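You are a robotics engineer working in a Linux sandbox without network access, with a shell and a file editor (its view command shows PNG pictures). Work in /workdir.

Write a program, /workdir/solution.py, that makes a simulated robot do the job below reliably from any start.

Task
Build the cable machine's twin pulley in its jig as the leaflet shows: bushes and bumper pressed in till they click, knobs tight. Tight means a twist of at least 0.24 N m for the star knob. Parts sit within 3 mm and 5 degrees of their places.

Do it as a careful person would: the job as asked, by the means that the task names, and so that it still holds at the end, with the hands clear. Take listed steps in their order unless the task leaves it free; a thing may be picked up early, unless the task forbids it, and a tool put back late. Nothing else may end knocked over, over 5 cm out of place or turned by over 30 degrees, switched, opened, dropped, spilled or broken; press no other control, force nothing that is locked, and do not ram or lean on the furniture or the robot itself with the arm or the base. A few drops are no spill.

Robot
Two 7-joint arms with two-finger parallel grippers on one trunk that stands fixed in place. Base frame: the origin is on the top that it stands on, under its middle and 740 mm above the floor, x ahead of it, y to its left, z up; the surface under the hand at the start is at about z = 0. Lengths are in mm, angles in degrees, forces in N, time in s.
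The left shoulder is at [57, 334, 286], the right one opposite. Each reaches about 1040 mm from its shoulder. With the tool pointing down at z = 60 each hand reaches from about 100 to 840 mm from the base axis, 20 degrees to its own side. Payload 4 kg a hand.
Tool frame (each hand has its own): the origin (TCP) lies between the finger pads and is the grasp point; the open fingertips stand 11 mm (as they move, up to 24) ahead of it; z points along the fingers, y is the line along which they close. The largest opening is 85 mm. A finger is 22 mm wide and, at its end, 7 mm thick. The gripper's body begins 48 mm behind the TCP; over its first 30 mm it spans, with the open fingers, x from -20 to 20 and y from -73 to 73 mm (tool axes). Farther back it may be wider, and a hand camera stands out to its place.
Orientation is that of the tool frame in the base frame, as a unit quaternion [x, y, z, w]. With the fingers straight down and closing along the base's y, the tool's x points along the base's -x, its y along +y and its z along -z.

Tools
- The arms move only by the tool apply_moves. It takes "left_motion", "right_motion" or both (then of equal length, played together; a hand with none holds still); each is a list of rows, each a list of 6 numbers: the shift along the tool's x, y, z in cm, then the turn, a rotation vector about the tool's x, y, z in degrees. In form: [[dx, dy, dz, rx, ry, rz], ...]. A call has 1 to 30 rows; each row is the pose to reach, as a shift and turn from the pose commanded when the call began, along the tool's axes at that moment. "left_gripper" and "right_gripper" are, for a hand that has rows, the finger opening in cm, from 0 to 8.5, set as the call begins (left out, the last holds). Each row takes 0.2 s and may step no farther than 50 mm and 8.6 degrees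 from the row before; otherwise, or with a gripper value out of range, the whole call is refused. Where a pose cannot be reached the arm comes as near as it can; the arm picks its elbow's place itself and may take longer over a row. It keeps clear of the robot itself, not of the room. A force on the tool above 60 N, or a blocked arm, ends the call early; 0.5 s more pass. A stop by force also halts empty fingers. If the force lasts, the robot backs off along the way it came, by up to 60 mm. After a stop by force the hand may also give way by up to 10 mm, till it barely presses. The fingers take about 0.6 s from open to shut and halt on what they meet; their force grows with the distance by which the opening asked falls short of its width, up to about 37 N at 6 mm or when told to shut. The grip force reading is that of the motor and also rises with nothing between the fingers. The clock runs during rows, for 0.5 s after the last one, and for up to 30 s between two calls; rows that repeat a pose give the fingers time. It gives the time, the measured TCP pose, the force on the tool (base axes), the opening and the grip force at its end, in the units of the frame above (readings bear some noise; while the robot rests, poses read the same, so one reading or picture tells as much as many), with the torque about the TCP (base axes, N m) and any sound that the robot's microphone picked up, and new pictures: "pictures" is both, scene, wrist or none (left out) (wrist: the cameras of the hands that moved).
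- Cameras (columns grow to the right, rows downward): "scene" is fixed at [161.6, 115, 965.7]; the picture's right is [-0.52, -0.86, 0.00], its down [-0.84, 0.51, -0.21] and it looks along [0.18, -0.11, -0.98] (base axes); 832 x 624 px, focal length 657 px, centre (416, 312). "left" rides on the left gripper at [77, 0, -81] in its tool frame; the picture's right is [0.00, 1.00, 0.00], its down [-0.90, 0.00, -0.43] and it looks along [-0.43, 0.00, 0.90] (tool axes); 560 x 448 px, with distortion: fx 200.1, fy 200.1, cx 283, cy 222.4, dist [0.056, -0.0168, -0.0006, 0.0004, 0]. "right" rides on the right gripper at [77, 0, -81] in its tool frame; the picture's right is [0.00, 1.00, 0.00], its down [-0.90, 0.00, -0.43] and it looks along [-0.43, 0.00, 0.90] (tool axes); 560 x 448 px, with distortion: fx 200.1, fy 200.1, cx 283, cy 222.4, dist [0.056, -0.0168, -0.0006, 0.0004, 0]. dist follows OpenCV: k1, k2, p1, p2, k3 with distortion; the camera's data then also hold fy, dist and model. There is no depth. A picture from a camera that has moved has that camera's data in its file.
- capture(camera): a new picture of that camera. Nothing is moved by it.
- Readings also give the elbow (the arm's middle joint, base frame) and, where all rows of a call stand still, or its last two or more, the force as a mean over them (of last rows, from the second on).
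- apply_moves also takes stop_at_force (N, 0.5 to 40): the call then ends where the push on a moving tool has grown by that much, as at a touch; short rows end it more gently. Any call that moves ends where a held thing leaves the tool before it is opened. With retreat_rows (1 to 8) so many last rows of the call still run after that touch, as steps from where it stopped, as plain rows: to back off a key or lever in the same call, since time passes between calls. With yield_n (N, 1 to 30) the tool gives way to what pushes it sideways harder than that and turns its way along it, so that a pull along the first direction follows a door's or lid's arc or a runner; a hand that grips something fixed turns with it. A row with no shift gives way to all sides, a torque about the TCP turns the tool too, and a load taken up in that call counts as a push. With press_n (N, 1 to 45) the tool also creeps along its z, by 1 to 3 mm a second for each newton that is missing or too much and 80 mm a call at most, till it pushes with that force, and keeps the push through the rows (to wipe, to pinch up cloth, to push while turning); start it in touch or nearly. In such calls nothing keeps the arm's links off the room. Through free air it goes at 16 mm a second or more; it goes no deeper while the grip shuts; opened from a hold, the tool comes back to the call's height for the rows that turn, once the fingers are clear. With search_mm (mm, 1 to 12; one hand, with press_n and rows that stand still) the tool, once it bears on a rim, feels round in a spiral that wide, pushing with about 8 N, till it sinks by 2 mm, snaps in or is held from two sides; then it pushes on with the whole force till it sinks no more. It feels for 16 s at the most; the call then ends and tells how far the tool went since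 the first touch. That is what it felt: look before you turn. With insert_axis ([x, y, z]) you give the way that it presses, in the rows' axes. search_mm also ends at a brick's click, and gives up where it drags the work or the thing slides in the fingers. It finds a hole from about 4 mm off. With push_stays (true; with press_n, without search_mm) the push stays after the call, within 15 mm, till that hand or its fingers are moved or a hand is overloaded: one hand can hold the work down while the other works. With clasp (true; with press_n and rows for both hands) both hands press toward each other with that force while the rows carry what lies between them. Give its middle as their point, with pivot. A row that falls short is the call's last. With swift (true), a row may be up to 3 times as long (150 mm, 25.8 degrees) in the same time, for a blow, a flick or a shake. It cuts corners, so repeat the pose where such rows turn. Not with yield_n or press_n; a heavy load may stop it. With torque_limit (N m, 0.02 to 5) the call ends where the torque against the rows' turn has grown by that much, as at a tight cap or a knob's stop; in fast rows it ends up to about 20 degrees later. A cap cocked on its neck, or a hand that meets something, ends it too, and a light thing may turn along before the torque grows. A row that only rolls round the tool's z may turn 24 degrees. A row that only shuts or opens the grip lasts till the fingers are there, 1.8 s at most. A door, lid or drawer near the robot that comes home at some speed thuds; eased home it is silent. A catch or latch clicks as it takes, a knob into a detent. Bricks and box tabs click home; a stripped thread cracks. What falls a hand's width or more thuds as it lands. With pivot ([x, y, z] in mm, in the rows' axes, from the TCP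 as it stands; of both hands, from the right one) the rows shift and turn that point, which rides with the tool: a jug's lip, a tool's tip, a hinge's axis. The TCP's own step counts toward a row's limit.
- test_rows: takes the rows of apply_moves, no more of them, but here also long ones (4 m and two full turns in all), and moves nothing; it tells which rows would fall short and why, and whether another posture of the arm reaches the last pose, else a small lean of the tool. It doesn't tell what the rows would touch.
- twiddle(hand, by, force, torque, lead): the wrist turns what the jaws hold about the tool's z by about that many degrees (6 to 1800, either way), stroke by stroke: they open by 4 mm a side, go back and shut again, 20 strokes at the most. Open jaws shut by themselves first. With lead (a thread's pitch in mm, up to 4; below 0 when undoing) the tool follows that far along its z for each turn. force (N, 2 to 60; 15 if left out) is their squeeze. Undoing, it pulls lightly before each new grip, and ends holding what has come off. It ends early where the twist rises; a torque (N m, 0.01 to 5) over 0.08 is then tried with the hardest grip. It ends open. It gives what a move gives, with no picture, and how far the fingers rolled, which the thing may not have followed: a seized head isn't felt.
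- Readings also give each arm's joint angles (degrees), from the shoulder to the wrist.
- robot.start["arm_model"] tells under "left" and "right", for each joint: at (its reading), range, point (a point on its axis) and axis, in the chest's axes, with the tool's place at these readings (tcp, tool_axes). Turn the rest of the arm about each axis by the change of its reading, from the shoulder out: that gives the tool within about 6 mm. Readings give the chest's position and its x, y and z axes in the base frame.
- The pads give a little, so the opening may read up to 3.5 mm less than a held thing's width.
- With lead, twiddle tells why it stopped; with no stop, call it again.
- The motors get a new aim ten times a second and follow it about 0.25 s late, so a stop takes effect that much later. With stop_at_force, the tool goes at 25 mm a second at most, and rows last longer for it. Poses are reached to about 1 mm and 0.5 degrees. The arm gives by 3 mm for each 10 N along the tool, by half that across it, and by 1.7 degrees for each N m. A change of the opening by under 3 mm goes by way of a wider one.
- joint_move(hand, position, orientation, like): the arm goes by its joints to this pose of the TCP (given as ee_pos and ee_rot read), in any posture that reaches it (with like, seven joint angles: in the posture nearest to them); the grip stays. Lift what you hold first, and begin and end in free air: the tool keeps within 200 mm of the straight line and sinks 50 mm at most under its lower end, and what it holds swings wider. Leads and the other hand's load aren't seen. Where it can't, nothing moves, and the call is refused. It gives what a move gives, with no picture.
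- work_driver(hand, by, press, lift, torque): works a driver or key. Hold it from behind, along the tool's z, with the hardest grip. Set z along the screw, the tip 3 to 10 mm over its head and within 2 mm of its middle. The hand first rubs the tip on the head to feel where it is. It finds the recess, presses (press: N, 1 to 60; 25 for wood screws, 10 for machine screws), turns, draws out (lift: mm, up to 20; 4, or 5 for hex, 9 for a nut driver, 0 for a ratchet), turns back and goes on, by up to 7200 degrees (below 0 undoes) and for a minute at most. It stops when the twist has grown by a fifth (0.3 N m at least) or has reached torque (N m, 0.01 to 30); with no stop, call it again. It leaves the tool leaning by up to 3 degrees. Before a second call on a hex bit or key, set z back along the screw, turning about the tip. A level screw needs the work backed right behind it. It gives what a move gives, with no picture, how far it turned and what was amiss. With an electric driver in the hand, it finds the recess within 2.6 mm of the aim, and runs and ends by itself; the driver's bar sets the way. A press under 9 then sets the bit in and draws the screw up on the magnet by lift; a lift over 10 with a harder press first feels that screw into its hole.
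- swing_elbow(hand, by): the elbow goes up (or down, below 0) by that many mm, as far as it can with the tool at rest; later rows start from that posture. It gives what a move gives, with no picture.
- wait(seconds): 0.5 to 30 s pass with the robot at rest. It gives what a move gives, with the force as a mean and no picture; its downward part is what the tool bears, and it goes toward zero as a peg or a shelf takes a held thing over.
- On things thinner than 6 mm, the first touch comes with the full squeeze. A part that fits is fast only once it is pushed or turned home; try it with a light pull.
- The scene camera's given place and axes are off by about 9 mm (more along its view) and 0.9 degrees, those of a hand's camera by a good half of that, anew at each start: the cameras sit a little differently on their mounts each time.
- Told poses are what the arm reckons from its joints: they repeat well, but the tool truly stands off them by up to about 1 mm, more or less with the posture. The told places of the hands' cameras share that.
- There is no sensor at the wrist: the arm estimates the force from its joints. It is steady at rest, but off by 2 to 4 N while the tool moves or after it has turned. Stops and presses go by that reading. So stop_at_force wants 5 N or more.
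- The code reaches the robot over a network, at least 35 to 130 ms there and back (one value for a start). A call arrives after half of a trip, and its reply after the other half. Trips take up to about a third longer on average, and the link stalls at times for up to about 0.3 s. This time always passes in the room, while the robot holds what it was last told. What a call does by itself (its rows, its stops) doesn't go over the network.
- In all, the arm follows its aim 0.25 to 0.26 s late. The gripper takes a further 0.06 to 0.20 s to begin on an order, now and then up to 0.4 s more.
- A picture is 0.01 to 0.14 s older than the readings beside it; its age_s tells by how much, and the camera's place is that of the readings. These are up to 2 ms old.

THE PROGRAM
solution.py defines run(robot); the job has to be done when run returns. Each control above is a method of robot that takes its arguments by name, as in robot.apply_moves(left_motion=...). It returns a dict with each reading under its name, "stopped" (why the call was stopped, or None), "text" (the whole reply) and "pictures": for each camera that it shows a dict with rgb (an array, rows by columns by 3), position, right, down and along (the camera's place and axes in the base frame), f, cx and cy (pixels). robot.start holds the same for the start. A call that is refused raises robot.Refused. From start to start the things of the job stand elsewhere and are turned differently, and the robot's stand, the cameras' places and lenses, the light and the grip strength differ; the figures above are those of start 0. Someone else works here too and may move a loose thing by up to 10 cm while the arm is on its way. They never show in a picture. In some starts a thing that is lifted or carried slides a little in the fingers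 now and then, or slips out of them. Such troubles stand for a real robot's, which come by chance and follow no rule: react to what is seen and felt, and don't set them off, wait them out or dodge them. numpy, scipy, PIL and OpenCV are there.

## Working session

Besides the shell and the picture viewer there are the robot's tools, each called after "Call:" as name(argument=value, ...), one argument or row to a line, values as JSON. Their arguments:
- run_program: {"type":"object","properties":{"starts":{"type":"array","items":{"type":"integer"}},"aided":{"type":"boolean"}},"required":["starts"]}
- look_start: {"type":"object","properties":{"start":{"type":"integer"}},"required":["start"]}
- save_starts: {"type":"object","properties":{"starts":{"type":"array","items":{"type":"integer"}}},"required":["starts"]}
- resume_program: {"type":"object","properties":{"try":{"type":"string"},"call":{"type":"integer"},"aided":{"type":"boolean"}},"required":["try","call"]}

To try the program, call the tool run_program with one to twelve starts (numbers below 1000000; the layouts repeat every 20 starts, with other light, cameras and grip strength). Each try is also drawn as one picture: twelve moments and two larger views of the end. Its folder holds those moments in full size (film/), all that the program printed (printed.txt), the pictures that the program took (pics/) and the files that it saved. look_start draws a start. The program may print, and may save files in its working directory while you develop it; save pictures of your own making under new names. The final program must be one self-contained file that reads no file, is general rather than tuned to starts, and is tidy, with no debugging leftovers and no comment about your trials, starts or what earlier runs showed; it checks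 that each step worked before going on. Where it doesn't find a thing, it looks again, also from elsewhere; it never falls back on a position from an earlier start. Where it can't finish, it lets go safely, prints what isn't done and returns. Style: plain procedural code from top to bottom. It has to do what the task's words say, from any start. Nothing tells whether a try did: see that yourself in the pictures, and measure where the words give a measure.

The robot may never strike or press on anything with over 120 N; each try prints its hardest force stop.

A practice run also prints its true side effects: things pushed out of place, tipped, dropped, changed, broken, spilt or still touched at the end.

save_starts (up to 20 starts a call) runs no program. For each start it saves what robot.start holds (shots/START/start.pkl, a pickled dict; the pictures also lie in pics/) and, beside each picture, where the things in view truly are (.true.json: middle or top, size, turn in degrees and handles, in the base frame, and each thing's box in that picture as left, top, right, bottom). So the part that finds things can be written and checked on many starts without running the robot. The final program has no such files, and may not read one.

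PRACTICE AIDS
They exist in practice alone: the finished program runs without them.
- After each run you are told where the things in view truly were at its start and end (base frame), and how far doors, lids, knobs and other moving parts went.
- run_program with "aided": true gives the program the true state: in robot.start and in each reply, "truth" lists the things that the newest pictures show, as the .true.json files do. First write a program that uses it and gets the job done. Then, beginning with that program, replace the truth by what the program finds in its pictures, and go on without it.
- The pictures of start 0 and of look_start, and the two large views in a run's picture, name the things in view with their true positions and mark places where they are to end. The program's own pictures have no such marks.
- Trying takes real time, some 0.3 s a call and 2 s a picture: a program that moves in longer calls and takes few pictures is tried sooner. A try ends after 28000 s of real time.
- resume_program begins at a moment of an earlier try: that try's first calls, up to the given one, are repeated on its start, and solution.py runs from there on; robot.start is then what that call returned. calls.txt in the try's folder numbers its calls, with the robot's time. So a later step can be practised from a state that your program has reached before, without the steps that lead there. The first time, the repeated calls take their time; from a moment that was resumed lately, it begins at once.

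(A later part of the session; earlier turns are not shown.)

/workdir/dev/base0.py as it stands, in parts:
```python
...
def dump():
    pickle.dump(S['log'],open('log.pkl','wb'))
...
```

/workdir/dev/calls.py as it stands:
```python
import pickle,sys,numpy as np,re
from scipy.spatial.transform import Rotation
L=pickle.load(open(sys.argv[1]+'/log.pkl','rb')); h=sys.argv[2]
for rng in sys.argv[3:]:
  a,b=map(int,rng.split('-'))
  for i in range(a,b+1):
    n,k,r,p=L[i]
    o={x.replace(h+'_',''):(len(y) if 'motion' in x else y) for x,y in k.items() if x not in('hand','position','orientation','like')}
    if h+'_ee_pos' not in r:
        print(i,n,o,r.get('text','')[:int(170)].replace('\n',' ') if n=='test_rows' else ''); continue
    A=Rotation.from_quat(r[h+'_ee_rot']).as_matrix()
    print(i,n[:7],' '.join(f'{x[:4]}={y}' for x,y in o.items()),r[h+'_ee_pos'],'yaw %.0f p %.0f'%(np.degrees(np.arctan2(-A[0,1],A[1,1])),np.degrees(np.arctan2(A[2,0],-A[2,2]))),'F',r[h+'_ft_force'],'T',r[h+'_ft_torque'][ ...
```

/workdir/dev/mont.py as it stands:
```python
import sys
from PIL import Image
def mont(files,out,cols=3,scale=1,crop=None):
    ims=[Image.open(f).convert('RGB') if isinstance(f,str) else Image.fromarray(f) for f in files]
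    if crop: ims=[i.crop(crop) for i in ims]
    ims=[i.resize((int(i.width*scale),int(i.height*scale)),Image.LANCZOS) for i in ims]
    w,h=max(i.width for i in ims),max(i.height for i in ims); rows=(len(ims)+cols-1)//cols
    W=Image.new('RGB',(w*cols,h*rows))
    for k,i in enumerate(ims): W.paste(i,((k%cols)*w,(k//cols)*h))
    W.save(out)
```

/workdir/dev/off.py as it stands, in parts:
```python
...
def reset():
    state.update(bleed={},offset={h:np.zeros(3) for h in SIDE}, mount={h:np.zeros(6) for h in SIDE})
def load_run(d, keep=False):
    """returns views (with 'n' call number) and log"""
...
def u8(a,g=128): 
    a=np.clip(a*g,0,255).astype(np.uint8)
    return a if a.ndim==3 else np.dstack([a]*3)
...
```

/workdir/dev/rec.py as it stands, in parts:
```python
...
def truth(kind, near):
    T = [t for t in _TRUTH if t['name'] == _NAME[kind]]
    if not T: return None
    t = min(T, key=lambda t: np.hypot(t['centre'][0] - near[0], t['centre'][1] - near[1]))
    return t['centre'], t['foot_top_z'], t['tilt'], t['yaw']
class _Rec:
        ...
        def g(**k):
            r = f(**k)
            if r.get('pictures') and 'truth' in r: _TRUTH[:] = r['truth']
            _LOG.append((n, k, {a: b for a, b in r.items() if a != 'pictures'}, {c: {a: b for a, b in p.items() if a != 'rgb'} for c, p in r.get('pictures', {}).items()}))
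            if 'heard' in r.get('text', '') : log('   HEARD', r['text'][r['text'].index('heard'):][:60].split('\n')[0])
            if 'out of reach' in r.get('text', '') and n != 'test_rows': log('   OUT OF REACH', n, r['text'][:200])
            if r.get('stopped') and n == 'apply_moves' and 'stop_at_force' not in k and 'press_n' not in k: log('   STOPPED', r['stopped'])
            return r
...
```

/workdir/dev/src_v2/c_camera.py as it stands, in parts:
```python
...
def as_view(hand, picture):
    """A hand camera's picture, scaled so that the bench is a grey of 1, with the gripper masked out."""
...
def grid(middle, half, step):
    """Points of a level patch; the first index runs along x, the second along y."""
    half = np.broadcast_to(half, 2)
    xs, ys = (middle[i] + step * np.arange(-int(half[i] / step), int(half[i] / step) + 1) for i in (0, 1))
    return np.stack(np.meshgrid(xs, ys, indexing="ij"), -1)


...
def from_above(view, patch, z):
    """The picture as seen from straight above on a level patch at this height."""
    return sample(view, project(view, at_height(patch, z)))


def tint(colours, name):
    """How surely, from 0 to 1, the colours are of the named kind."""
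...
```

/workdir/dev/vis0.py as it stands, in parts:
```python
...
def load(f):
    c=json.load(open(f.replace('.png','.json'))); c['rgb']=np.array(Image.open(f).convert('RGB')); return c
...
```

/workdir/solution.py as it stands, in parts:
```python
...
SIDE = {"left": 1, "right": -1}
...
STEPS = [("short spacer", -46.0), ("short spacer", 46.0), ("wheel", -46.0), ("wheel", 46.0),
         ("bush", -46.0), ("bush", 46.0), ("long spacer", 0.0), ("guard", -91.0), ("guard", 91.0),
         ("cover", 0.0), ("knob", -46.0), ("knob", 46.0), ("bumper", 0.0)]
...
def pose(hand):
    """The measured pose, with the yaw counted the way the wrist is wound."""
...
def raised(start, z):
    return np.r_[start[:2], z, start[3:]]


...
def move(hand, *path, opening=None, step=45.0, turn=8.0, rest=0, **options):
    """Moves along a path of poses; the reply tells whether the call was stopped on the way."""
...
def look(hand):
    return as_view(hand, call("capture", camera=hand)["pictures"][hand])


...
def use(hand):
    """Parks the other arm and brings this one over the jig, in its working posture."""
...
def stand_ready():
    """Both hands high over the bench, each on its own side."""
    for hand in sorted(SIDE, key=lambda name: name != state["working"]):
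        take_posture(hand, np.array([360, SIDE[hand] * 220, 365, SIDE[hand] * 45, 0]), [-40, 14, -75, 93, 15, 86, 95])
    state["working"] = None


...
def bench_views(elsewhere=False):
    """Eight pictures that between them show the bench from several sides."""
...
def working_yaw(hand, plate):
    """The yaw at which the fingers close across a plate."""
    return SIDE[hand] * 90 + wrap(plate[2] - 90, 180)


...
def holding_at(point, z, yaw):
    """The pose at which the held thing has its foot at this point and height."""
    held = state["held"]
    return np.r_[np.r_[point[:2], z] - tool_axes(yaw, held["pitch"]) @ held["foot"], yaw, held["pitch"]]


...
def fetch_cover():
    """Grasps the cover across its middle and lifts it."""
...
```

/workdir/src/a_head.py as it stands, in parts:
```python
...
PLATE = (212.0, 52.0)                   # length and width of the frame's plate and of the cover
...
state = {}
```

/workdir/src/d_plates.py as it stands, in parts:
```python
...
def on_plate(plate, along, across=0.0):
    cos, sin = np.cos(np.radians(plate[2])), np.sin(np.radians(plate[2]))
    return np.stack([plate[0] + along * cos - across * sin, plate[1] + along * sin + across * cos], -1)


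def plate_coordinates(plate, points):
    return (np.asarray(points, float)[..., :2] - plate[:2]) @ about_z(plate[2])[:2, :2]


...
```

View /workdir/v/m.png

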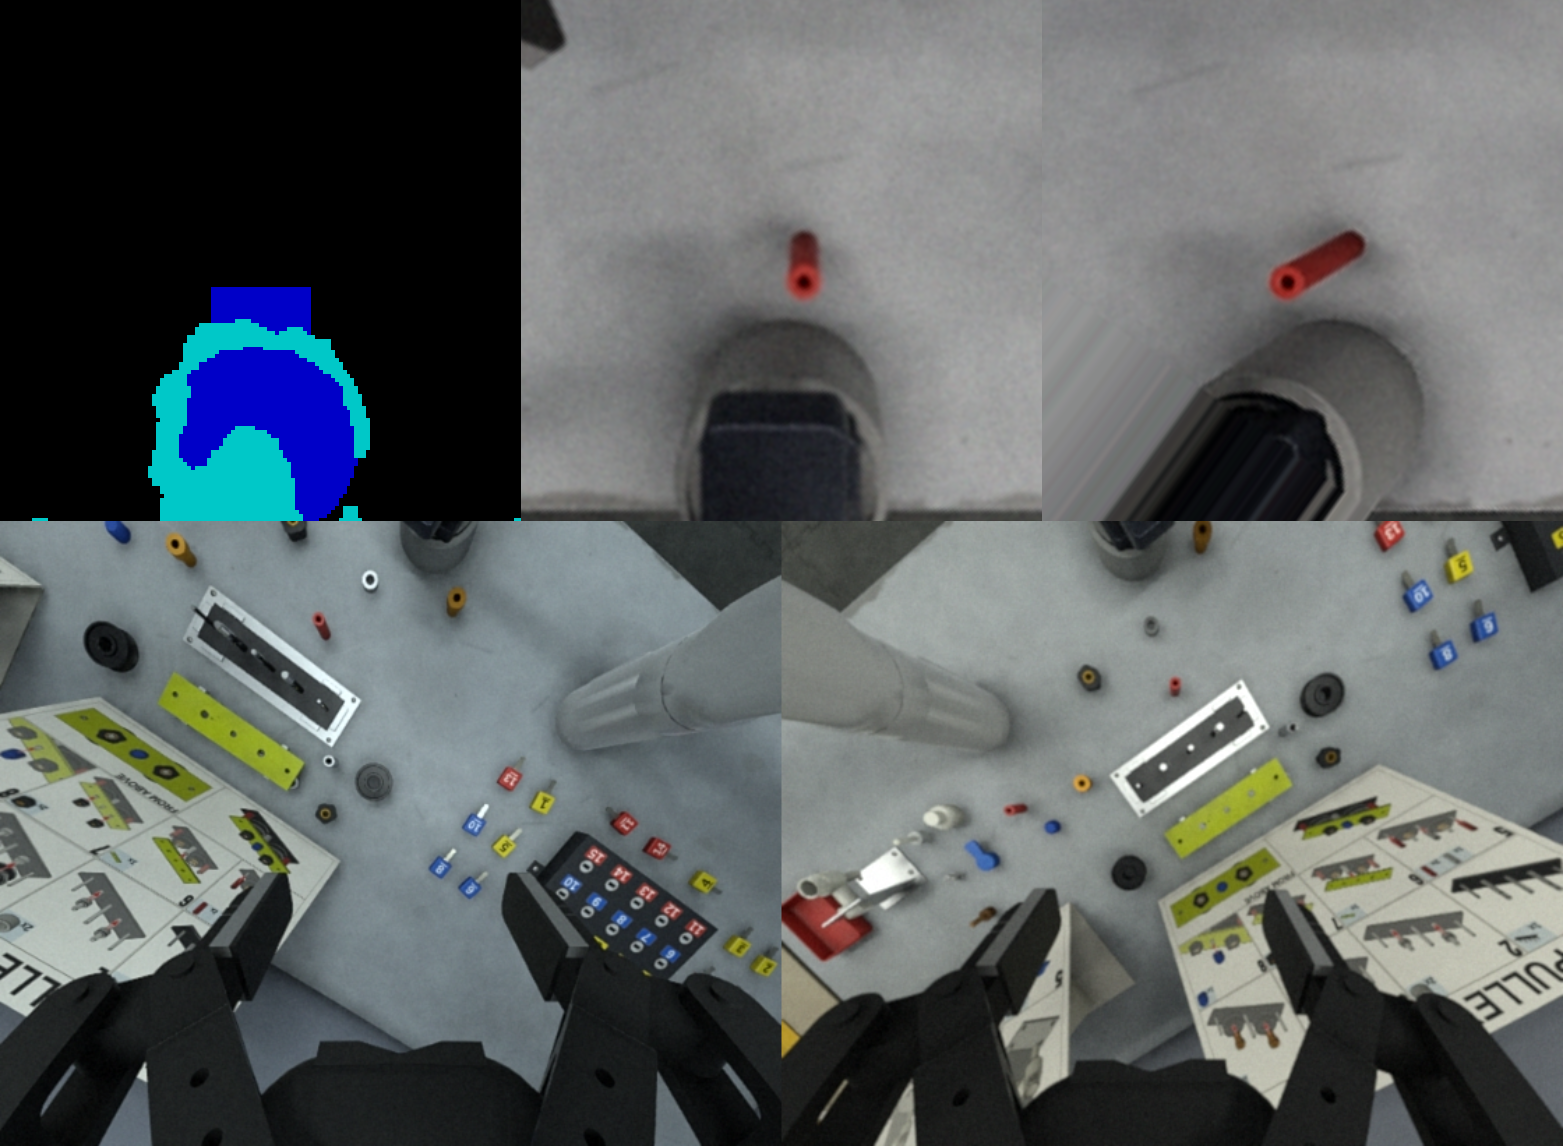

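```bash
cd /workdir && cat > dev/t_spot.py <<'E'
exec(open('/workdir/dev/off.py').read())
import re
def first_views(d,n):
    reset()
    log=pickle.load(open(d+'/log.pkl','rb'))
    files=sorted(f for f in glob.glob(d+'/pics/*.png') if not os.path.basename(f).startswith('000') and 'scene' not in f)
    files.sort(key=lambda f:(int(os.path.basename(f).split('_')[0]),f))
    V=[]
    for i,(nm,kw,r,p) in enumerate(log):
        if 'left_ee_pos' in r: state['reply']=r
        for h in sorted(p):
            pic=dict(p[h]); pic['rgb']=np.array(Image.open(files[len(V)]).convert('RGB')); V.append(as_view(h,pic))
            if len(V)==n: return V
def scores(views,name,z,mode):
    patch = grid((400, 0), (400, 560), 4.0)
    total, count = 0.0, 0.0
    for view in views:
        colours, clear = from_above(view, patch, z)
        if name=='frame' and mode: e=np.clip((0.85-colours.max(-1))/0.25,-1,1)
        else: e=2 * tint(colours, "dark" if name == "frame" else "lime") - 1
        total, count = total + e * clear, count + clear
    evidence = (total / np.maximum(count, 1)).astype(np.float32)
    S=[]
    for heading in range(0, 180, 3):
        along, across = np.abs(np.moveaxis(plate_coordinates(np.array([0, 0, heading]), grid((0, 0), 130, 4.0)), -1, 0))
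        inside = (along < PLATE[0] / 2) & (across < PLATE[1] / 2)
        border = (along < PLATE[0] / 2 + 18) & (across < PLATE[1] / 2 + 18) & ~inside
        S.append(cv2.filter2D(evidence, -1, (inside / inside.sum() - border / border.sum()).astype(np.float32) / 2))
    return patch,np.max(S,0)
for d in sorted(glob.glob('runs/01[478]*')):
    n=int(d.split('start')[1])%20
    T=[t for f in glob.glob('shots/%d/pics/*.true.json'%n) for t in (lambda j: j if isinstance(j,list) else j['things'])(json.load(open(f)))]
    fr=[t['centre'][:2] for t in T if t['name']=='pulley frame'][0]; cv=[t['centre'][:2] for t in T if t['name']=='cover plate'][0]
    V=first_views(d,2); out=[]
    for name,z,c,mode in (('cover',15,cv,0),('frame',10,fr,0),('frame',10,fr,1)):
        P,S=scores(V,name,z,mode); r=np.linalg.norm(P-c,axis=-1); near=np.linalg.norm(P-cv,axis=-1)<260
        out.append('%.2f/%.2f/%.2f'%(S[r<20].max(),S[r>110].max(),S[(r>110)&near].max()))
    print(d[5:],*out)
E
python3 dev/t_spot.py
```

```text
014_start0 0.89/0.73/0.73 0.87/0.40/0.35 0.87/0.35/0.35
014_start10 0.89/0.71/0.71 0.83/0.47/0.34 0.85/0.45/0.41Traceback (most recent call last):
  File "/workdir/dev/t_spot.py", line 33, in <module>
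    fr=[t['centre'][:2] for t in T if t['name']=='pulley frame'][0]; cv=[t['centre'][:2] for t in T if t['name']=='cover plate'][0]
       ~~~~~~~~~~~~~~~~~~~~~~~~~~~~~~~~~~~~~~~~~~~~~~~~~~~~~~~~~^^^
IndexError: list index out of range
```

```bash
cd /workdir && python3 - <<'E'
s=open('dev/t_spot.py').read()
a=s.index("    n=int(d.split"); b=s.index("    V=first_views(d,2)")
s=s[:a]+"""    S=pickle.load(open(d+'/state.pkl','rb')); fr=S['frame'][:2]; cv=fr+[110,0]
    if '29' in d: fr=np.array([276,-90.]); cv=fr+[110,0]
"""+s[b:]
open('dev/t_spot.py','w').write(s)
E
python3 dev/t_spot.py
```

```text
014_start0 0.89/0.73/0.73 0.87/0.40/0.35 0.87/0.35/0.35
014_start10 0.89/0.71/0.71 0.83/0.47/0.34 0.85/0.45/0.41
014_start11 0.90/0.71/0.71 0.86/0.36/0.34 0.85/0.38/0.33
014_start12 0.77/0.61/0.61 0.71/0.46/0.31 0.72/0.38/0.30
014_start13 0.90/0.70/0.70 0.82/0.51/0.31 0.85/0.48/0.34
014_start14 0.88/0.72/0.72 0.77/0.36/0.36 0.76/0.39/0.39
014_start15 0.80/0.62/0.62 0.57/0.47/0.29 0.78/0.44/0.33
014_start16 0.90/0.67/0.67 0.82/0.43/0.39 0.81/0.46/0.46
014_start2 0.90/0.65/0.65 0.65/0.43/0.39 0.85/0.44/0.44
014_start6 0.84/0.63/0.63 0.85/0.53/0.37 0.82/0.42/0.42
014_start7 0.88/0.70/0.70 0.81/0.52/0.35 0.77/0.42/0.42
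014_start8 0.82/0.63/0.63 0.81/0.44/0.44 0.84/0.41/0.39
017_start1 0.87/0.71/0.71 0.80/0.40/0.35 0.83/0.37/0.33
017_start17 0.73/0.62/0.62 0.77/0.42/0.33 0.75/0.32/0.29
017_start18 0.91/0.64/0.64 0.46/0.44/0.30 0.83/0.43/0.35
017_start19 0.84/0.65/0.65 0.78/0.43/0.32 0.79/0.39/0.36
017_start2 0.90/0.65/0.65 0.64/0.45/0.39 0.84/0.44/0.44
017_start3 0.83/0.55/0.55 0.80/0.50/0.46 0.78/0.45/0.38
017_start5 0.88/0.72/0.72 0.77/0.41/0.33 0.78/0.35/0.35
017_start9 0.82/0.63/0.63 0.60/0.58/0.31 0.73/0.40/0.36
018_start20 0.90/0.69/0.69 0.81/0.51/0.33 0.80/0.50/0.33
018_start21 0.90/0.76/0.76 0.61/0.37/0.30 0.83/0.38/0.34
018_start22 0.86/0.69/0.69 0.67/0.44/0.38 0.82/0.39/0.39
018_start23 0.65/0.46/0.46 0.68/0.49/0.39 0.64/0.43/0.33
018_start24 0.89/0.69/0.69 0.84/0.47/0.34 0.78/0.44/0.32
018_start25 0.90/0.70/0.70 0.73/0.38/0.34 0.90/0.35/0.35
018_start26 0.81/0.61/0.61 0.74/0.59/0.32 0.70/0.43/0.33
018_start27 0.82/0.59/0.59 0.83/0.57/0.36 0.80/0.43/0.37
018_start28 0.88/0.66/0.66 0.79/0.43/0.43 0.89/0.42/0.42
018_start29 0.90/0.66/0.66 0.56/0.59/0.29 0.83/0.42/0.40
```

```bash
cd /workdir && sed -i "s/    V=first_views(d,2); out=\[\]/    if '29' in d: continue\n    V=first_views(d,10)[2:]; out=[]/; s/(('cover',15,cv,0),('frame',10,fr,0),('frame',10,fr,1))/(('cover',15,cv,0),('frame',10,fr,1))/" dev/t_spot.py && python3 dev/t_spot.py | awk '{printf "%s %s %s | ", $1,$2,$3; if (NR%3==0) print ""}'
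```

```text
014_start0 0.87/0.40/0.40 0.78/0.37/0.31 | 014_start10 0.89/0.39/0.39 0.75/0.37/0.34 | 014_start11 0.91/0.41/0.41 0.77/0.37/0.31 | 
014_start12 0.76/0.39/0.39 0.67/0.36/0.27 | 014_start13 0.90/0.51/0.51 0.81/0.51/0.31 | 014_start14 0.82/0.43/0.43 0.71/0.41/0.41 | 
014_start15 0.75/0.43/0.43 0.69/0.38/0.31 | 014_start16 0.89/0.37/0.37 0.77/0.46/0.41 | 014_start2 0.89/0.44/0.44 0.82/0.41/0.35 | 
014_start6 0.80/0.39/0.39 0.68/0.33/0.32 | 014_start7 0.80/0.42/0.42 0.66/0.43/0.32 | 014_start8 0.75/0.37/0.37 0.73/0.54/0.35 | 
017_start1 0.80/0.42/0.42 0.74/0.36/0.32 | 017_start17 0.71/0.38/0.36 0.68/0.36/0.36 | 017_start18 0.92/0.46/0.46 0.83/0.38/0.32 | 
017_start19 0.86/0.52/0.52 0.77/0.37/0.31 | 017_start2 0.89/0.44/0.44 0.82/0.41/0.35 | 017_start3 0.85/0.43/0.43 0.73/0.39/0.39 | 
017_start5 0.87/0.38/0.38 0.73/0.35/0.33 | 017_start9 0.82/0.45/0.45 0.71/0.38/0.33 | 018_start20 0.90/0.41/0.41 0.79/0.37/0.32 | 
018_start21 0.86/0.37/0.37 0.78/0.39/0.36 | 018_start22 0.85/0.42/0.42 0.75/0.43/0.35 | 018_start23 0.66/0.36/0.35 0.61/0.41/0.38 | 
018_start24 0.85/0.46/0.46 0.76/0.48/0.33 | 018_start25 0.86/0.38/0.38 0.78/0.34/0.32 | 018_start26 0.83/0.46/0.46 0.71/0.48/0.32 | 
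018_start27 0.83/0.43/0.43 0.73/0.39/0.33 | 018_start28 0.80/0.47/0.47 0.75/0.44/0.37 | 
```

```bash
cd /workdir && for s in 23 24 28; do echo "--- $s"; grep -A14 LOST runs/018_start$s/log.txt | grep -vE "closed|slide|lower|seen|after" | sed 's/array//g; s/  */ /g; s/time_s.*//' | cut -c1-200; done; J=J python3 dev/calls.py runs/018_start24 right 172-180 | cut -c1-200;  python3 dev/calls.py runs/018_start24 right 214-226 | cut -c1-170
```

```text
--- 23
[128] LOST wheel [254.4 72. 328.8 -87.6 6.7] 
[143] survey ['wheel'] [[194.0, 171.0], [195.0, 175.0], [529.0, 100.0], [245.0, -313.0], [650.0, 429.0], [529.0, 605.0]]
[156] identify [193.5 171.1] [(0.65, 'wheel', ([0., 0., 1.])), (0.15, 'wheel', ([1., 0., 0.])), (0.14, 'wheel', ([1. , 0.2, 0. ])), (0.14, 'wheel', ([-0.9, 0.3, 0. ]))] [193.5 172.1] None
[158] plan right [193.5 172.1 22.8 -99.1 0. ] 73 2
[160] look wheel [193.5 172.1] [193. 171.6] 0.66
[180] ==== bush -46.0 289.1
[184] plan left [ 262.5 -119.9 34.4 92.4 0. ] 40 2
[186] look bush [ 262.5 -119.9] [ 263.7 -121.1] 0.82
--
[309] LOST guard [346.1 283.5 135.6 -93.3 0.1] 
[310] STOPPED stopped in row 2 (right hand): the held thing left the tool; the commanded pose is now the measured one
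[324] survey ['guard'] [[353.0, 321.0], [605.0, 375.0], [244.0, -315.0], [700.0, -623.0]]
[337] identify [353. 321.3] [(0.57, 'guard', ([0., 1., 0.])), (0.44, 'guard', ([0.2, 1. , 0. ])), (0.35, 'guard', ([-0.2, 1. , 0. ])), (0.25, 'guard', ([0.3, 0.9, 0. ]))] [352. 319.3] None
[339] plan left [352. 309.9 28.9 90. -30. ] 31.5 2
[341] look guard [352. 319.3] [352. 319.3] 0.63
[351] put down [380.4 329.5 29.1 27.4 60. ] 2
[356] bears [-0.1 0.1 1.5 0.1 -0. ]
[369] identify [362. 320.] [(0.68, 'guard', ([0., 0., 1.])), (0.23, 'guard', ([0.3, 0.9, 0. ])), (0.22, 'guard', ([0.5, 0.9, 0. ])), (0.17, 'guard', ([0.2, 1. , 0. ]))] [363. 320.] None
[371] plan left [363. 320. 44.7 91.4 0. ] 31.5 2
[373] look guard [363. 320.] [362.6 319.4] 0.74
--- 24
[52] LOST short spacer [375.9 13.9 117.6 -90.4 -0.1] 
[61] press -6.1 False [2.8, 2.0, -2.2]
[78] survey ['short spacer'] [[315.0, -9.0], [315.0, -10.0], [318.0, -175.0], [572.0, -211.0], [695.0, -203.0], [-35.0, 365.0]]
[91] identify [315.1 -9.5] [(0.62, 'short spacer', ([0., 0., 1.])), (0.22, 'short spacer', ([0.9, 0.3, 0. ])), (0.21, 'short spacer', ([1. , 0.2, 0. ])), (0.21, 'short spacer', ([-0.9, 0.5, 0. ]))] [3
[93] plan left [316.1 -9.5 26.5 177. 0. ] 37 2
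[95] look short spacer [316.1 -9.5] [316.3 -9.7] 0.83
[113] ==== short spacer 46.0 190.3
[115] plan left [ 316.5 -176.6 26.5 86.9 0. ] 37 2
[117] look short spacer [ 316.5 -176.6] [ 317.8 -176.1] 0.85
--- 28
[275] LOST guard [274. 25. 151.5 -88.1 4.3] 
[290] survey ['guard'] [[195.0, 154.0], [195.0, 157.0], [427.0, 279.0], [610.0, 183.0], [569.0, -278.0], [654.0, -252.0]]
[303] identify [195. 153.6] [(0.7, 'guard', ([0., 0., 1.])), (0.2, 'guard', ([1. , 0.2, 0. ])), (0.2, 'guard', ([1., 0., 0.])), (0.17, 'guard', ([0.9, 0.3, 0. ]))] [194. 155.6] None
[305] plan right [194. 155.6 44.7 -91.6 0. ] 31.5 2
[307] look guard [194. 155.6] [193.6 155.5] 0.78
[325] ==== cover 0.0 445.9
[329] cover [435.6 11.1 89.9] [(([435.2, 10.9, 89.9]), np.float64(0.8636363636363636), 12.0), (([435.5, 11. , 90. ]), np.float64(0.6558441558441559), 0.0)]
172 test_rows {'motion': 6} every row is in reach
173 apply_m moti=17 grip=7.3 [79.3, 184.1, 93.5] yaw -102 p 0 F [0.6, 2.8, -1.3] T 0.0 w 73.7  [66, 47, -39, 89, 34, 56, -37]
174 capture {'camera': 'right'} 
175 apply_m moti=2 [78.3, 186.0, 49.6] yaw -102 p -0 F [-0.8, 1.4, -1.0] T 0.0 w 73.7  [67, 51, -36, 90, 36, 51, -39]
176 apply_m moti=6 stop=8 [78.3, 186.1, 49.8] yaw -102 p 0 F [-0.1, 0.1, 0.1] T 0.01 w 73.7  [67, 51, -36, 90, 36, 51, -39]
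177 apply_m moti=2 grip=7.3 [77.9, 186.3, 48.8] yaw -102 p 0 F [1.1, 0.4, -1.2] T -0.13 w 73.7  [52, 78, -85, 89, 78, 85, -63]
178 apply_m moti=3 [78.0, 186.1, 82.3] yaw -102 p -0 F [1.2, -0.7, 0.8] T -0.06 w 73.7  [53, 85, -100, 88, 85, 100, -64]
179 apply_m moti=3 [78.2, 185.9, 88.5] yaw -102 p -0 F [1.6, -0.1, 0.8] T -0.01 w 73.7  [53, 84, -100, 88, 85, 101, -64]
180 test_rows {'motion': 3} right hand would fall short: row 1, 2, 3 (row 1: the arm would meet the other arm; short by 61.0 mm and 0.0 degrees; no clear posture reaches the last pose from here; it 
214 apply_m moti=3 [78.2, 186.0, 88.4] yaw -102 p -0 F [1.7, -0.3, 0.2] T -0.09 w 73.7  
215 test_rows {'motion': 3} right hand would fall short: row 1 (row 1: the arm would meet the other arm; short by 61.0 mm and 0.0 degrees; another posture of the arm reac
216 test_rows {'motion': 7} right hand would fall short: row 1 (row 1: the arm would meet the other arm; short by 61.0 mm and 0.0 degrees; another posture of the arm reac
217 test_rows {'motion': 6} right hand would fall short: row 1, 2, 3 (row 1: the arm would meet the other arm; short by 111.0 mm and 0.0 degrees; another posture of the a
218 test_rows {'motion': 10} right hand would fall short: row 1, 2 (row 1: the arm would meet the other arm; short by 111.0 mm and 0.0 degrees; another posture of the arm
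219 apply_m moti=9 [330.3, 186.1, 365.0] yaw -102 p 0 F [0.9, 0.7, 0.2] T -0.05 w 73.7  
220 joint_m  [340.2, -619.6, 364.9] yaw -120 p 0 F [1.9, 0.5, -0.8] T 0.07 w 73.7  
221 joint_m  [340.2, -619.5, 364.9] yaw -120 p 0 F [1.7, 0.3, -0.8] T -0.03 w 73.7  
222 test_rows {'left_motion': 5} every row is in reach
223 apply_m left=16 left=7.3 [340.3, -619.5, 364.9] yaw -120 p 0 F [1.9, 1.1, -0.6] T 0.02 w 73.7  
224 capture {'camera': 'left'} 
225 apply_m left=2 [340.3, -619.4, 364.9] yaw -120 p 0 F [1.6, 0.8, -0.2] T 0.0 w 73.7  
226 apply_m left=2 [340.3, -619.5, 364.9] yaw -120 p 0 F [1.4, 1.0, -0.2] T 0.02 w 73.7  
```

```bash
cd /workdir
J=J python3 dev/calls.py runs/018_start23 right 116-128 | cut -c1-250; J=J python3 dev/calls.py runs/018_start28 right 270-275 | cut -c1-250
cat > dev/t_jig.py <<'E'
exec(open('/workdir/dev/off.py').read())
d='runs/018_start21'
views,L=load_run(d); state.update(pickle.load(open(d+'/state.pkl','rb')))
fr=state['frame']; g=grid((50,0),(110,140),0.25); patch=on_plate(fr,g[...,1],-g[...,0])
ims=[u8(from_above(v,patch,10)[0],110) for v in (views[10],views[11])]
Image.fromarray(np.vstack([ims[0][:520],ims[1][:520]])).save('v/m.png')
E
python3 dev/t_jig.py
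```

```text
116 joint_m  [330.0, -59.9, 330.3] yaw -90 p 0 F [-1.1, 2.5, 1.4] T 0.49 w 85.2  [-1, 19, -62, 90, 17, 81, 27]
117 test_rows {'motion': 6} every row is in reach
118 apply_m moti=18 grip=7.3 [149.6, 251.8, 92.5] yaw -85 p 15 F [-1.1, 0.9, 1.7] T 0.41 w 73.2  [55, 50, -43, 89, 43, 42, -17]
119 capture {'camera': 'right'} 
120 apply_m moti=2 [148.2, 252.1, 50.0] yaw -85 p 15 F [-2.3, 0.3, 1.8] T 0.52 w 73.2  [57, 53, -39, 91, 46, 37, -20]
121 apply_m moti=2 [149.3, 252.8, 51.2] yaw -85 p 15 F [-2.1, -0.2, 1.3] T 0.36 w 73.2  [57, 53, -39, 91, 46, 37, -20]
122 apply_m moti=2 [149.2, 252.8, 50.0] yaw -85 p 15 F [-0.9, 0.3, 2.9] T 0.43 w 73.2  [57, 52, -38, 92, 47, 36, -21]
123 apply_m moti=2 [149.0, 251.2, 49.9] yaw -85 p 15 F [-1.3, 0.6, 2.3] T 0.35 w 73.2  [56, 52, -39, 92, 46, 36, -20]
124 apply_m moti=6 stop=8 [148.8, 252.4, 23.3] yaw -85 p 15 F [0.9, -1.1, -0.3] T 0.06 w 73.2  [58, 55, -37, 92, 49, 34, -22]
125 apply_m moti=2 grip=0.0 [148.9, 252.1, 23.4] yaw -85 p 15 F [-0.3, -0.6, 0.2] T 0.04 w 57.6  [58, 55, -37, 91, 49, 34, -22]
126 capture {'camera': 'right'} 
127 apply_m moti=4 [148.7, 252.3, 112.9] yaw -85 p 15 F [1.2, 0.6, -0.7] T 0.03 w 57.6  [55, 48, -44, 88, 42, 45, -16]
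128 apply_m moti=19 [255.5, 71.5, 328.0] yaw -88 p 7 F [1.3, 2.5, -1.7] T 0.09 w 0.0 d): the held thing left the tool; the commanded heard: thud [22, 25, -61, 84, 20, 77, 10]
270 apply_m moti=2 [134.3, 234.5, 71.4] yaw -84 p 15 F [-1.6, -2.5, 2.2] T -0.28 w 31.7  [57, 49, -39, 95, 45, 36, -20]
271 apply_m moti=6 stop=8 [133.6, 233.8, 43.1] yaw -84 p 15 F [-0.4, 2.4, -0.9] T 0.25 w 31.7  [58, 51, -36, 96, 47, 32, -22]
272 apply_m moti=2 grip=0.0 [134.4, 234.9, 43.7] yaw -84 p 15 F [0.4, 3.1, -2.3] T 0.05 w 15.7  [58, 51, -36, 96, 47, 32, -22]
273 capture {'camera': 'right'} 
274 apply_m moti=4 [134.4, 234.1, 134.1] yaw -84 p 15 F [-0.4, 2.1, -0.4] T -0.07 w 15.7  [54, 44, -44, 92, 39, 44, -15]
275 apply_m moti=18 [274.2, 24.4, 150.4] yaw -88 p 4 F [-0.1, 4.0, -2.0] T 0.1 w 0.0 d): the held thing left the tool; the commanded heard: thud [21, 33, -52, 109, 32, 50, 3]
```

View /workdir/v/m.png

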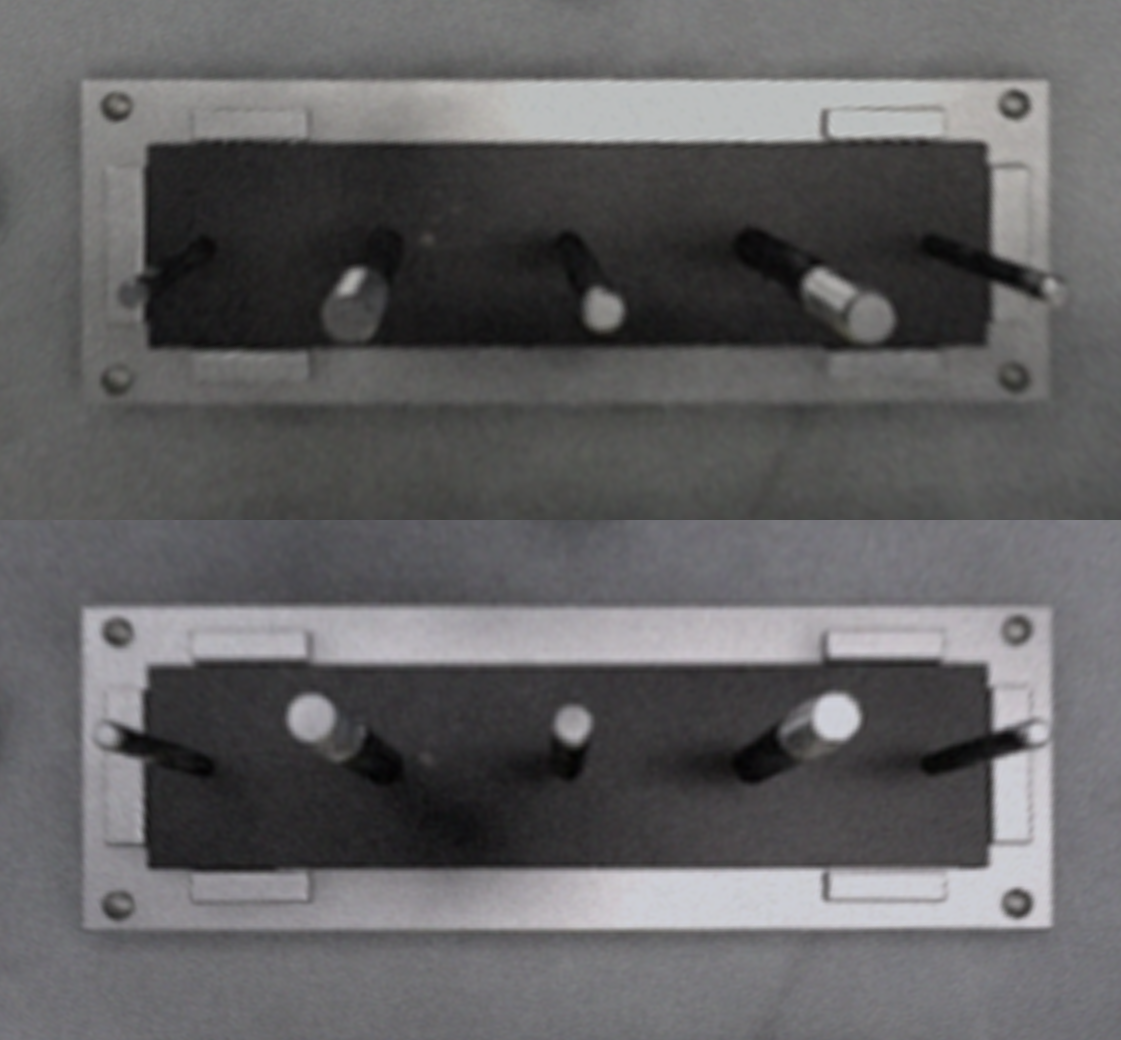

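```bash
cd /workdir && grep -E "====" runs/017_start19/log.txt | tr '\n' ' '; grep -A3 "==== cover" runs/017_start19/log.txt | cut -c1-150; cat > dev/exp_cover.py <<'E'

# ---- experiment: drop the cover during its carry (resumed just before the cover step)
def build():
    import json
    cfg = json.load(open('/workdir/dev/cfg.json'))
    S = _pk.load(open('/workdir/runs/%s/state.pkl' % cfg['run'], 'rb'))
    state.update(S); state['cover'] = S['supports'].copy(); state['working'] = None
    state['fitted'] = [k for k, _ in STEPS[:9]]; state['wanted'] = [k for k, _ in STEPS[9:]]; state['loose'] = []
    fetch_cover()
    hand = state['held']['hand']; frame = state['frame_for'][hand]
    goal = holding_at(frame[:2], 92, working_yaw(hand, frame)); p = pose(hand)
    way = (p - goal) / np.linalg.norm((p - goal)[:2])
    move(hand, goal + way * cfg['d'], step=35)
    move(hand, goal, step=35, opening=58)
    move(hand, raised(pose(hand), 160)); state['held'] = None
    look(hand); log('DROP', cfg, truth('cover', goal))
    stand_ready(); bench_views()
    use(hand)
    x, y, _ = state['frame']
    for turn in (10, 90, 170):
        move(hand, [x + 30, y, 170, SIDE[hand] * turn, 0], rest=2); look(hand)
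def stand_clear(): pass
E
echo '{"run":"017_start19","d":50}' > dev/cfg.json; cat src/*.py dev/rec.py dev/exp_cover.py > solution.py
```

```text
[38] ==== short spacer -46.0 78.1 [65] ==== short spacer 46.0 129.3 [91] ==== wheel -46.0 169.6 [116] ==== wheel 46.0 197.4 [141] ==== bush -46.0 225.3 [171] ==== bush 46.0 258.6 [203] ==== long spacer 0.0 304.7 [228] ==== guard -91.0 332.4 [253] ==== guard 91.0 359.4 [282] ==== cover 0.0 400.9 [306] ==== knob -46.0 424.5 [404] ==== knob 46.0 713.1 [502] ==== bumper 0.0 993.5 [282] ==== cover 0.0 400.9
[286] cover [485.3  11.6  90. ] [485.   11.4  89.7] 12.0
[296]   slide 0.0 0.8338251 0.8338251 [375.6  12.9 103.8 -90.    0. ] [-0.6 -0.  11.9] ([376.0, 11.0, 94.0], [91.0, 98.0], 0, -90.0)
[301]   lower 49.2 ): the force on the tool changed by as muc [ -0.   -0.4 -29.8   0.4   0.2] 52.0
```

Call:
resume_program(
  try="runs/017_start19",
  call=282,
  aided=true,
)

```text
start 19: the program ran to its end; ended at 469 s after 43 calls; force stops 0; side effects: none; picture: runs/019_start19/film.png
truly, at the start (base frame, mm): short spacer middle [516.0, 155.0, 5.0], turned -176.0 degrees; pulley wheel middle [283.0, 203.0, 10.0], turned -90.0 degrees; cable guard middle [261.0, 128.0, 20.0], turned -74.0 degrees; short spacer middle [216.0, 189.0, 5.0], turned -99.0 degrees; pulley wheel middle [405.0, -233.0, 10.0], turned -109.0 degrees; cable guard middle [277.0, -266.0, 20.0], turned 130.0 degrees; long spacer middle [148.0, -16.0, 20.0], turned 104.0 degrees; cover plate middle [486.0, 10.0, 15.0], turned -90.0 degrees; brass bush middle [208.0, 84.0, 14.0], turned -23.0 degrees; star knob middle [428.0, 175.0, 9.0], turned 2.0 degrees; brass bush middle [201.0, -227.0, 14.0], turned -165.0 degrees; star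 knob middle [225.0, -81.0, 9.0], turned 20.0 degrees; rubber bumper middle [191.0, 23.0, 9.0], turned -164.0 degrees; pulley leaflet middle [662.0, -58.0, 133.0], turned -93.0 degrees; locker six key middle [464.0, 454.0, 6.0], turned -100.0 degrees; locker eight key middle [464.0, 390.0, 6.0], turned -92.0 degrees
truly, at the end (base frame, mm): pulley wheel middle [375.0, 56.0, 30.0], turned -88.0 degrees; cable guard middle [375.0, 101.0, 30.0], turned -72.0 degrees; pulley wheel middle [375.0, -36.0, 30.0], turned -107.0 degrees; cable guard middle [375.0, -81.0, 30.0], turned 132.0 degrees; long spacer middle [375.0, 9.0, 30.0], turned 103.0 degrees; cover plate middle [429.0, 8.0, 8.0], turned -90.0 degrees; brass bush middle [375.0, -36.0, 35.0], turned -19.0 degrees; star knob middle [428.0, 175.0, 9.0], turned 2.0 degrees; brass bush middle [375.0, 56.0, 35.0], turned -158.0 degrees; star knob middle [225.0, -81.0, 9.0], turned 20.0 degrees; rubber bumper middle [191.0, 23.0, 9.0], turned -164.0 degrees; pulley frame middle [376.0, 10.0, 38.0], turned -90.0 degrees; pulley leaflet middle [662.0, -58.0, 133.0], turned -93.0 degrees; scrap tray middle [266.0, -635.0, 13.0], turned -90.0 degrees; tap leaflet middle [565.0, -510.0, 133.0], turned -90.0 degrees; valve spring middle [326.0, -420.0, 11.0], turned -90.0 degrees
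Not fitted: cover, knob, knob, bumper.
```

```bash
cd /workdir && grep DROP runs/019_start19/log.txt; python3 - <<'E'
s=open('dev/exp_cover.py').read()
s=s.replace("""    S = _pk.load""","""    cfg['d'] = cfg['ds'][0]; json.dump(dict(cfg, ds=cfg['ds'][1:]), open('/workdir/dev/cfg.json', 'w'))
    S = _pk.load""")
open('dev/exp_cover.py','w').write(s)
E
echo '{"run":"017_start19","ds":[75,35,20,6]}' > dev/cfg.json; cat src/*.py dev/rec.py dev/exp_cover.py > solution.py
```

```text
[18] DROP {'run': '017_start19', 'd': 50} ([429.0, 8.0, 8.0], [0.0, 17.0], 13, -90.0)
```

Call:
resume_program(
  try="runs/017_start19",
  call=282,
  aided=true,
)

```text
start 19: the program ran to its end; ended at 477 s after 54 calls; force stops 0; side effects: none; picture: runs/020_start19/film.png
truly, at the start (base frame, mm): short spacer middle [516.0, 155.0, 5.0], turned -176.0 degrees; pulley wheel middle [283.0, 203.0, 10.0], turned -90.0 degrees; cable guard middle [261.0, 128.0, 20.0], turned -74.0 degrees; short spacer middle [216.0, 189.0, 5.0], turned -99.0 degrees; pulley wheel middle [405.0, -233.0, 10.0], turned -109.0 degrees; cable guard middle [277.0, -266.0, 20.0], turned 130.0 degrees; long spacer middle [148.0, -16.0, 20.0], turned 104.0 degrees; cover plate middle [486.0, 10.0, 15.0], turned -90.0 degrees; brass bush middle [208.0, 84.0, 14.0], turned -23.0 degrees; star knob middle [428.0, 175.0, 9.0], turned 2.0 degrees; brass bush middle [201.0, -227.0, 14.0], turned -165.0 degrees; star knob middle [225.0, -81.0, 9.0], turned 20.0 degrees; rubber bumper middle [191.0, 23.0, 9.0], turned -164.0 degrees; pulley leaflet middle [662.0, -58.0, 133.0], turned -93.0 degrees; locker six key middle [464.0, 454.0, 6.0], turned -100.0 degrees; locker eight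 key middle [464.0, 390.0, 6.0], turned -92.0 degrees
truly, at the end (base frame, mm): pulley wheel middle [376.0, 56.0, 30.0], turned -90.0 degrees; cable guard middle [375.0, 101.0, 30.0], turned -72.0 degrees; pulley wheel middle [376.0, -36.0, 30.0], turned -106.0 degrees; cable guard middle [375.0, -81.0, 30.0], turned 133.0 degrees; long spacer middle [375.0, 9.0, 30.0], turned 103.0 degrees; cover plate middle [438.0, 11.0, 14.0], turned -85.0 degrees; brass bush middle [376.0, -36.0, 35.0], turned -18.0 degrees; star knob middle [428.0, 175.0, 9.0], turned 2.0 degrees; brass bush middle [376.0, 56.0, 35.0], turned -160.0 degrees; star knob middle [225.0, -81.0, 9.0], turned 20.0 degrees; rubber bumper middle [191.0, 23.0, 9.0], turned -164.0 degrees; pulley frame middle [376.0, 10.0, 38.0], turned -90.0 degrees; pulley leaflet middle [662.0, -58.0, 133.0], turned -93.0 degrees; scrap tray middle [266.0, -635.0, 13.0], turned -90.0 degrees; tap leaflet middle [565.0, -510.0, 133.0], turned -90.0 degrees; valve spring middle [326.0, -420.0, 11.0], turned -90.0 degrees
Not fitted: cover, knob, knob, bumper.
```

Call:
resume_program(
  try="runs/017_start19",
  call=282,
  aided=true,
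)

```text
start 19: the program ran to its end; ended at 469 s after 43 calls; force stops 0; side effects: none; picture: runs/021_start19/film.png
truly, at the start (base frame, mm): short spacer middle [516.0, 155.0, 5.0], turned -176.0 degrees; pulley wheel middle [283.0, 203.0, 10.0], turned -90.0 degrees; cable guard middle [261.0, 128.0, 20.0], turned -74.0 degrees; short spacer middle [216.0, 189.0, 5.0], turned -99.0 degrees; pulley wheel middle [405.0, -233.0, 10.0], turned -109.0 degrees; cable guard middle [277.0, -266.0, 20.0], turned 130.0 degrees; long spacer middle [148.0, -16.0, 20.0], turned 104.0 degrees; cover plate middle [486.0, 10.0, 15.0], turned -90.0 degrees; brass bush middle [208.0, 84.0, 14.0], turned -23.0 degrees; star knob middle [428.0, 175.0, 9.0], turned 2.0 degrees; brass bush middle [201.0, -227.0, 14.0], turned -165.0 degrees; star knob middle [225.0, -81.0, 9.0], turned 20.0 degrees; rubber bumper middle [191.0, 23.0, 9.0], turned -164.0 degrees; pulley leaflet middle [662.0, -58.0, 133.0], turned -93.0 degrees; locker six key middle [464.0, 454.0, 6.0], turned -100.0 degrees; locker eight key middle [464.0, 390.0, 6.0], turned -92.0 degrees
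truly, at the end (base frame, mm): pulley wheel middle [376.0, 56.0, 30.0], turned -87.0 degrees; cable guard middle [375.0, 101.0, 30.0], turned -72.0 degrees; pulley wheel middle [375.0, -36.0, 30.0], turned -103.0 degrees; cable guard middle [375.0, -81.0, 30.0], turned 132.0 degrees; long spacer middle [375.0, 9.0, 30.0], turned 103.0 degrees; cover plate middle [444.0, 10.0, 11.0], turned -90.0 degrees; brass bush middle [375.0, -36.0, 35.0], turned -16.0 degrees; star knob middle [428.0, 175.0, 9.0], turned 2.0 degrees; brass bush middle [376.0, 56.0, 35.0], turned -157.0 degrees; star knob middle [225.0, -81.0, 9.0], turned 20.0 degrees; rubber bumper middle [191.0, 23.0, 9.0], turned -164.0 degrees; pulley frame middle [376.0, 10.0, 38.0], turned -90.0 degrees; pulley leaflet middle [662.0, -58.0, 133.0], turned -93.0 degrees; scrap tray middle [266.0, -635.0, 13.0], turned -90.0 degrees; tap leaflet middle [565.0, -510.0, 133.0], turned -90.0 degrees; valve spring middle [326.0, -420.0, 11.0], turned -90.0 degrees
Not fitted: cover, knob, knob, bumper.
```

Call:
resume_program(
  try="runs/017_start19",
  call=282,
  aided=true,
)

```text
start 19: the program ran to its end; ended at 467 s after 43 calls; force stops 0; side effects: none; picture: runs/022_start19/film.png
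truly, at the start (base frame, mm): short spacer middle [516.0, 155.0, 5.0], turned -176.0 degrees; pulley wheel middle [283.0, 203.0, 10.0], turned -90.0 degrees; cable guard middle [261.0, 128.0, 20.0], turned -74.0 degrees; short spacer middle [216.0, 189.0, 5.0], turned -99.0 degrees; pulley wheel middle [405.0, -233.0, 10.0], turned -109.0 degrees; cable guard middle [277.0, -266.0, 20.0], turned 130.0 degrees; long spacer middle [148.0, -16.0, 20.0], turned 104.0 degrees; cover plate middle [486.0, 10.0, 15.0], turned -90.0 degrees; brass bush middle [208.0, 84.0, 14.0], turned -23.0 degrees; star knob middle [428.0, 175.0, 9.0], turned 2.0 degrees; brass bush middle [201.0, -227.0, 14.0], turned -165.0 degrees; star knob middle [225.0, -81.0, 9.0], turned 20.0 degrees; rubber bumper middle [191.0, 23.0, 9.0], turned -164.0 degrees; pulley leaflet middle [662.0, -58.0, 133.0], turned -93.0 degrees; locker six key middle [464.0, 454.0, 6.0], turned -100.0 degrees; locker eight key middle [464.0, 390.0, 6.0], turned -92.0 degrees
truly, at the end (base frame, mm): pulley wheel middle [376.0, 55.0, 30.0], turned -87.0 degrees; cable guard middle [375.0, 101.0, 30.0], turned -71.0 degrees; pulley wheel middle [376.0, -36.0, 30.0], turned -106.0 degrees; cable guard middle [376.0, -82.0, 30.0], turned 133.0 degrees; long spacer middle [376.0, 9.0, 30.0], turned 103.0 degrees; cover plate middle [441.0, 11.0, 12.0], turned -91.0 degrees; brass bush middle [376.0, -36.0, 35.0], turned -19.0 degrees; star knob middle [428.0, 175.0, 9.0], turned 2.0 degrees; brass bush middle [376.0, 55.0, 35.0], turned -157.0 degrees; star knob middle [225.0, -81.0, 9.0], turned 20.0 degrees; rubber bumper middle [191.0, 23.0, 9.0], turned -164.0 degrees; pulley frame middle [376.0, 10.0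, 38.0], turned -90.0 degrees; pulley leaflet middle [662.0, -58.0, 133.0], turned -93.0 degrees; scrap tray middle [266.0, -635.0, 13.0], turned -90.0 degrees; tap leaflet middle [565.0, -510.0, 133.0], turned -90.0 degrees; valve spring middle [326.0, -420.0, 11.0], turned -90.0 degrees
Not fitted: cover, knob, knob, bumper.
```

```bash
cd /workdir && grep -hE "DROP|LOST" runs/0{19,20,21,22}_start19/log.txt | cut -c1-150; python3 - <<'E'
import glob
from PIL import Image
import numpy as np
rows=[]
for d in ('019','020','021','022'):
    f=sorted(glob.glob(f'runs/{d}_start19/pics/*.png'),key=lambda f:int(f.split('/')[-1].split('_')[0]))
    rows.append(np.array(Image.open(f[-2]).convert('RGB'))[:300,80:480])
Image.fromarray(np.hstack(rows)).save('v/m.png')
E
```

```text
[18] DROP {'run': '017_start19', 'd': 50} ([429.0, 8.0, 8.0], [0.0, 17.0], 13, -90.0)
[13] LOST cover [487.2   9.9 104.1  90.   -0.1] time_s: 424.3 | left_ee_pos: [486.5, 9.9, 103.3] | left_ee_rot: [-0.707, 0.707, 0.002, -0.001] | left_
[29] DROP {'run': '017_start19', 'ds': [75, 35, 20, 6], 'd': 75} ([438.0, 11.0, 14.0], [10.0, 18.0], 2, -85.0)
[18] DROP {'run': '017_start19', 'ds': [35, 20, 6], 'd': 35} ([444.0, 10.0, 11.0], [0.0, 21.0], 162, -90.0)
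[18] DROP {'run': '017_start19', 'ds': [20, 6], 'd': 20} ([441.0, 11.0, 12.0], [5.0, 19.0], 171, -91.0)
```

View /workdir/v/m.png

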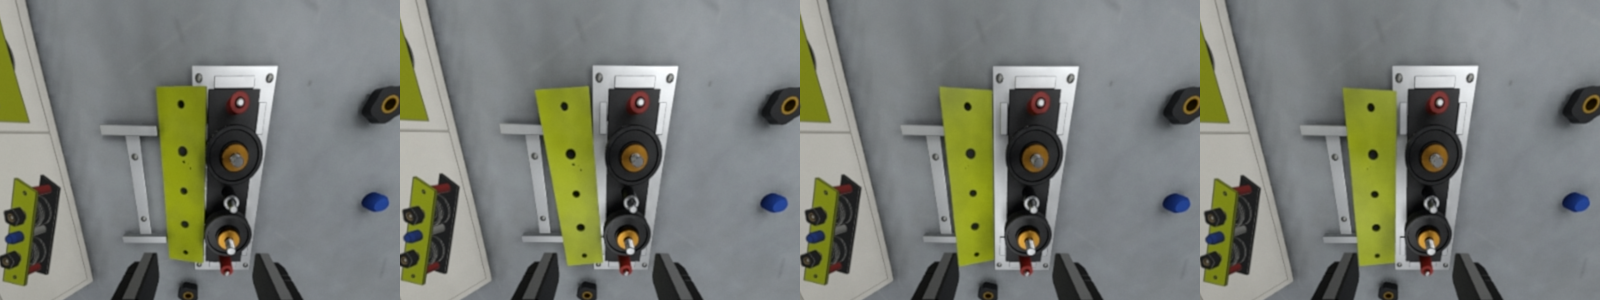

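```bash
cd /workdir; J=J python3 dev/calls.py runs/018_start22 left 116-124 | grep apply | cut -c1-200; python3 - <<'E'
import glob
from PIL import Image
import numpy as np
f=sorted(glob.glob('/workdir/runs/018_start22/pics/*.png'),key=lambda f:int(f.split('/')[-1].split('_')[0]))
Image.fromarray(np.hstack([np.array(Image.open(x).convert('RGB')) for x in f[-6:-4]])).save('/workdir/v/m.png')
E
```

```text
118 apply_m moti=27 grip=6.0 [628.2, 385.5, 154.7] yaw 72 p -2 F [-1.8, -2.4, 0.3] T -0.11 w 60.9 ): the force on the tool passed its limit at 65 [-28, 53, -52, 71, 43, 76, 85]
121 apply_m moti=15 grip=6.0 [630.0, 367.4, 150.6] yaw 93 p -2 F [-3.7, 0.2, 2.1] T -0.02 w 60.9 : the force on the tool passed its limit at 62  [-24, 51, -46, 72, 38, 73, 65]
124 apply_m moti=24 grip=6.0 [632.8, 355.4, 147.9] yaw 118 p -1 F [-1.4, -6.5, -0.6] T -0.03 w 60.9 : the force on the tool passed its limit at 63  [-21, 46, -39, 77, 36, 64, 39]
```

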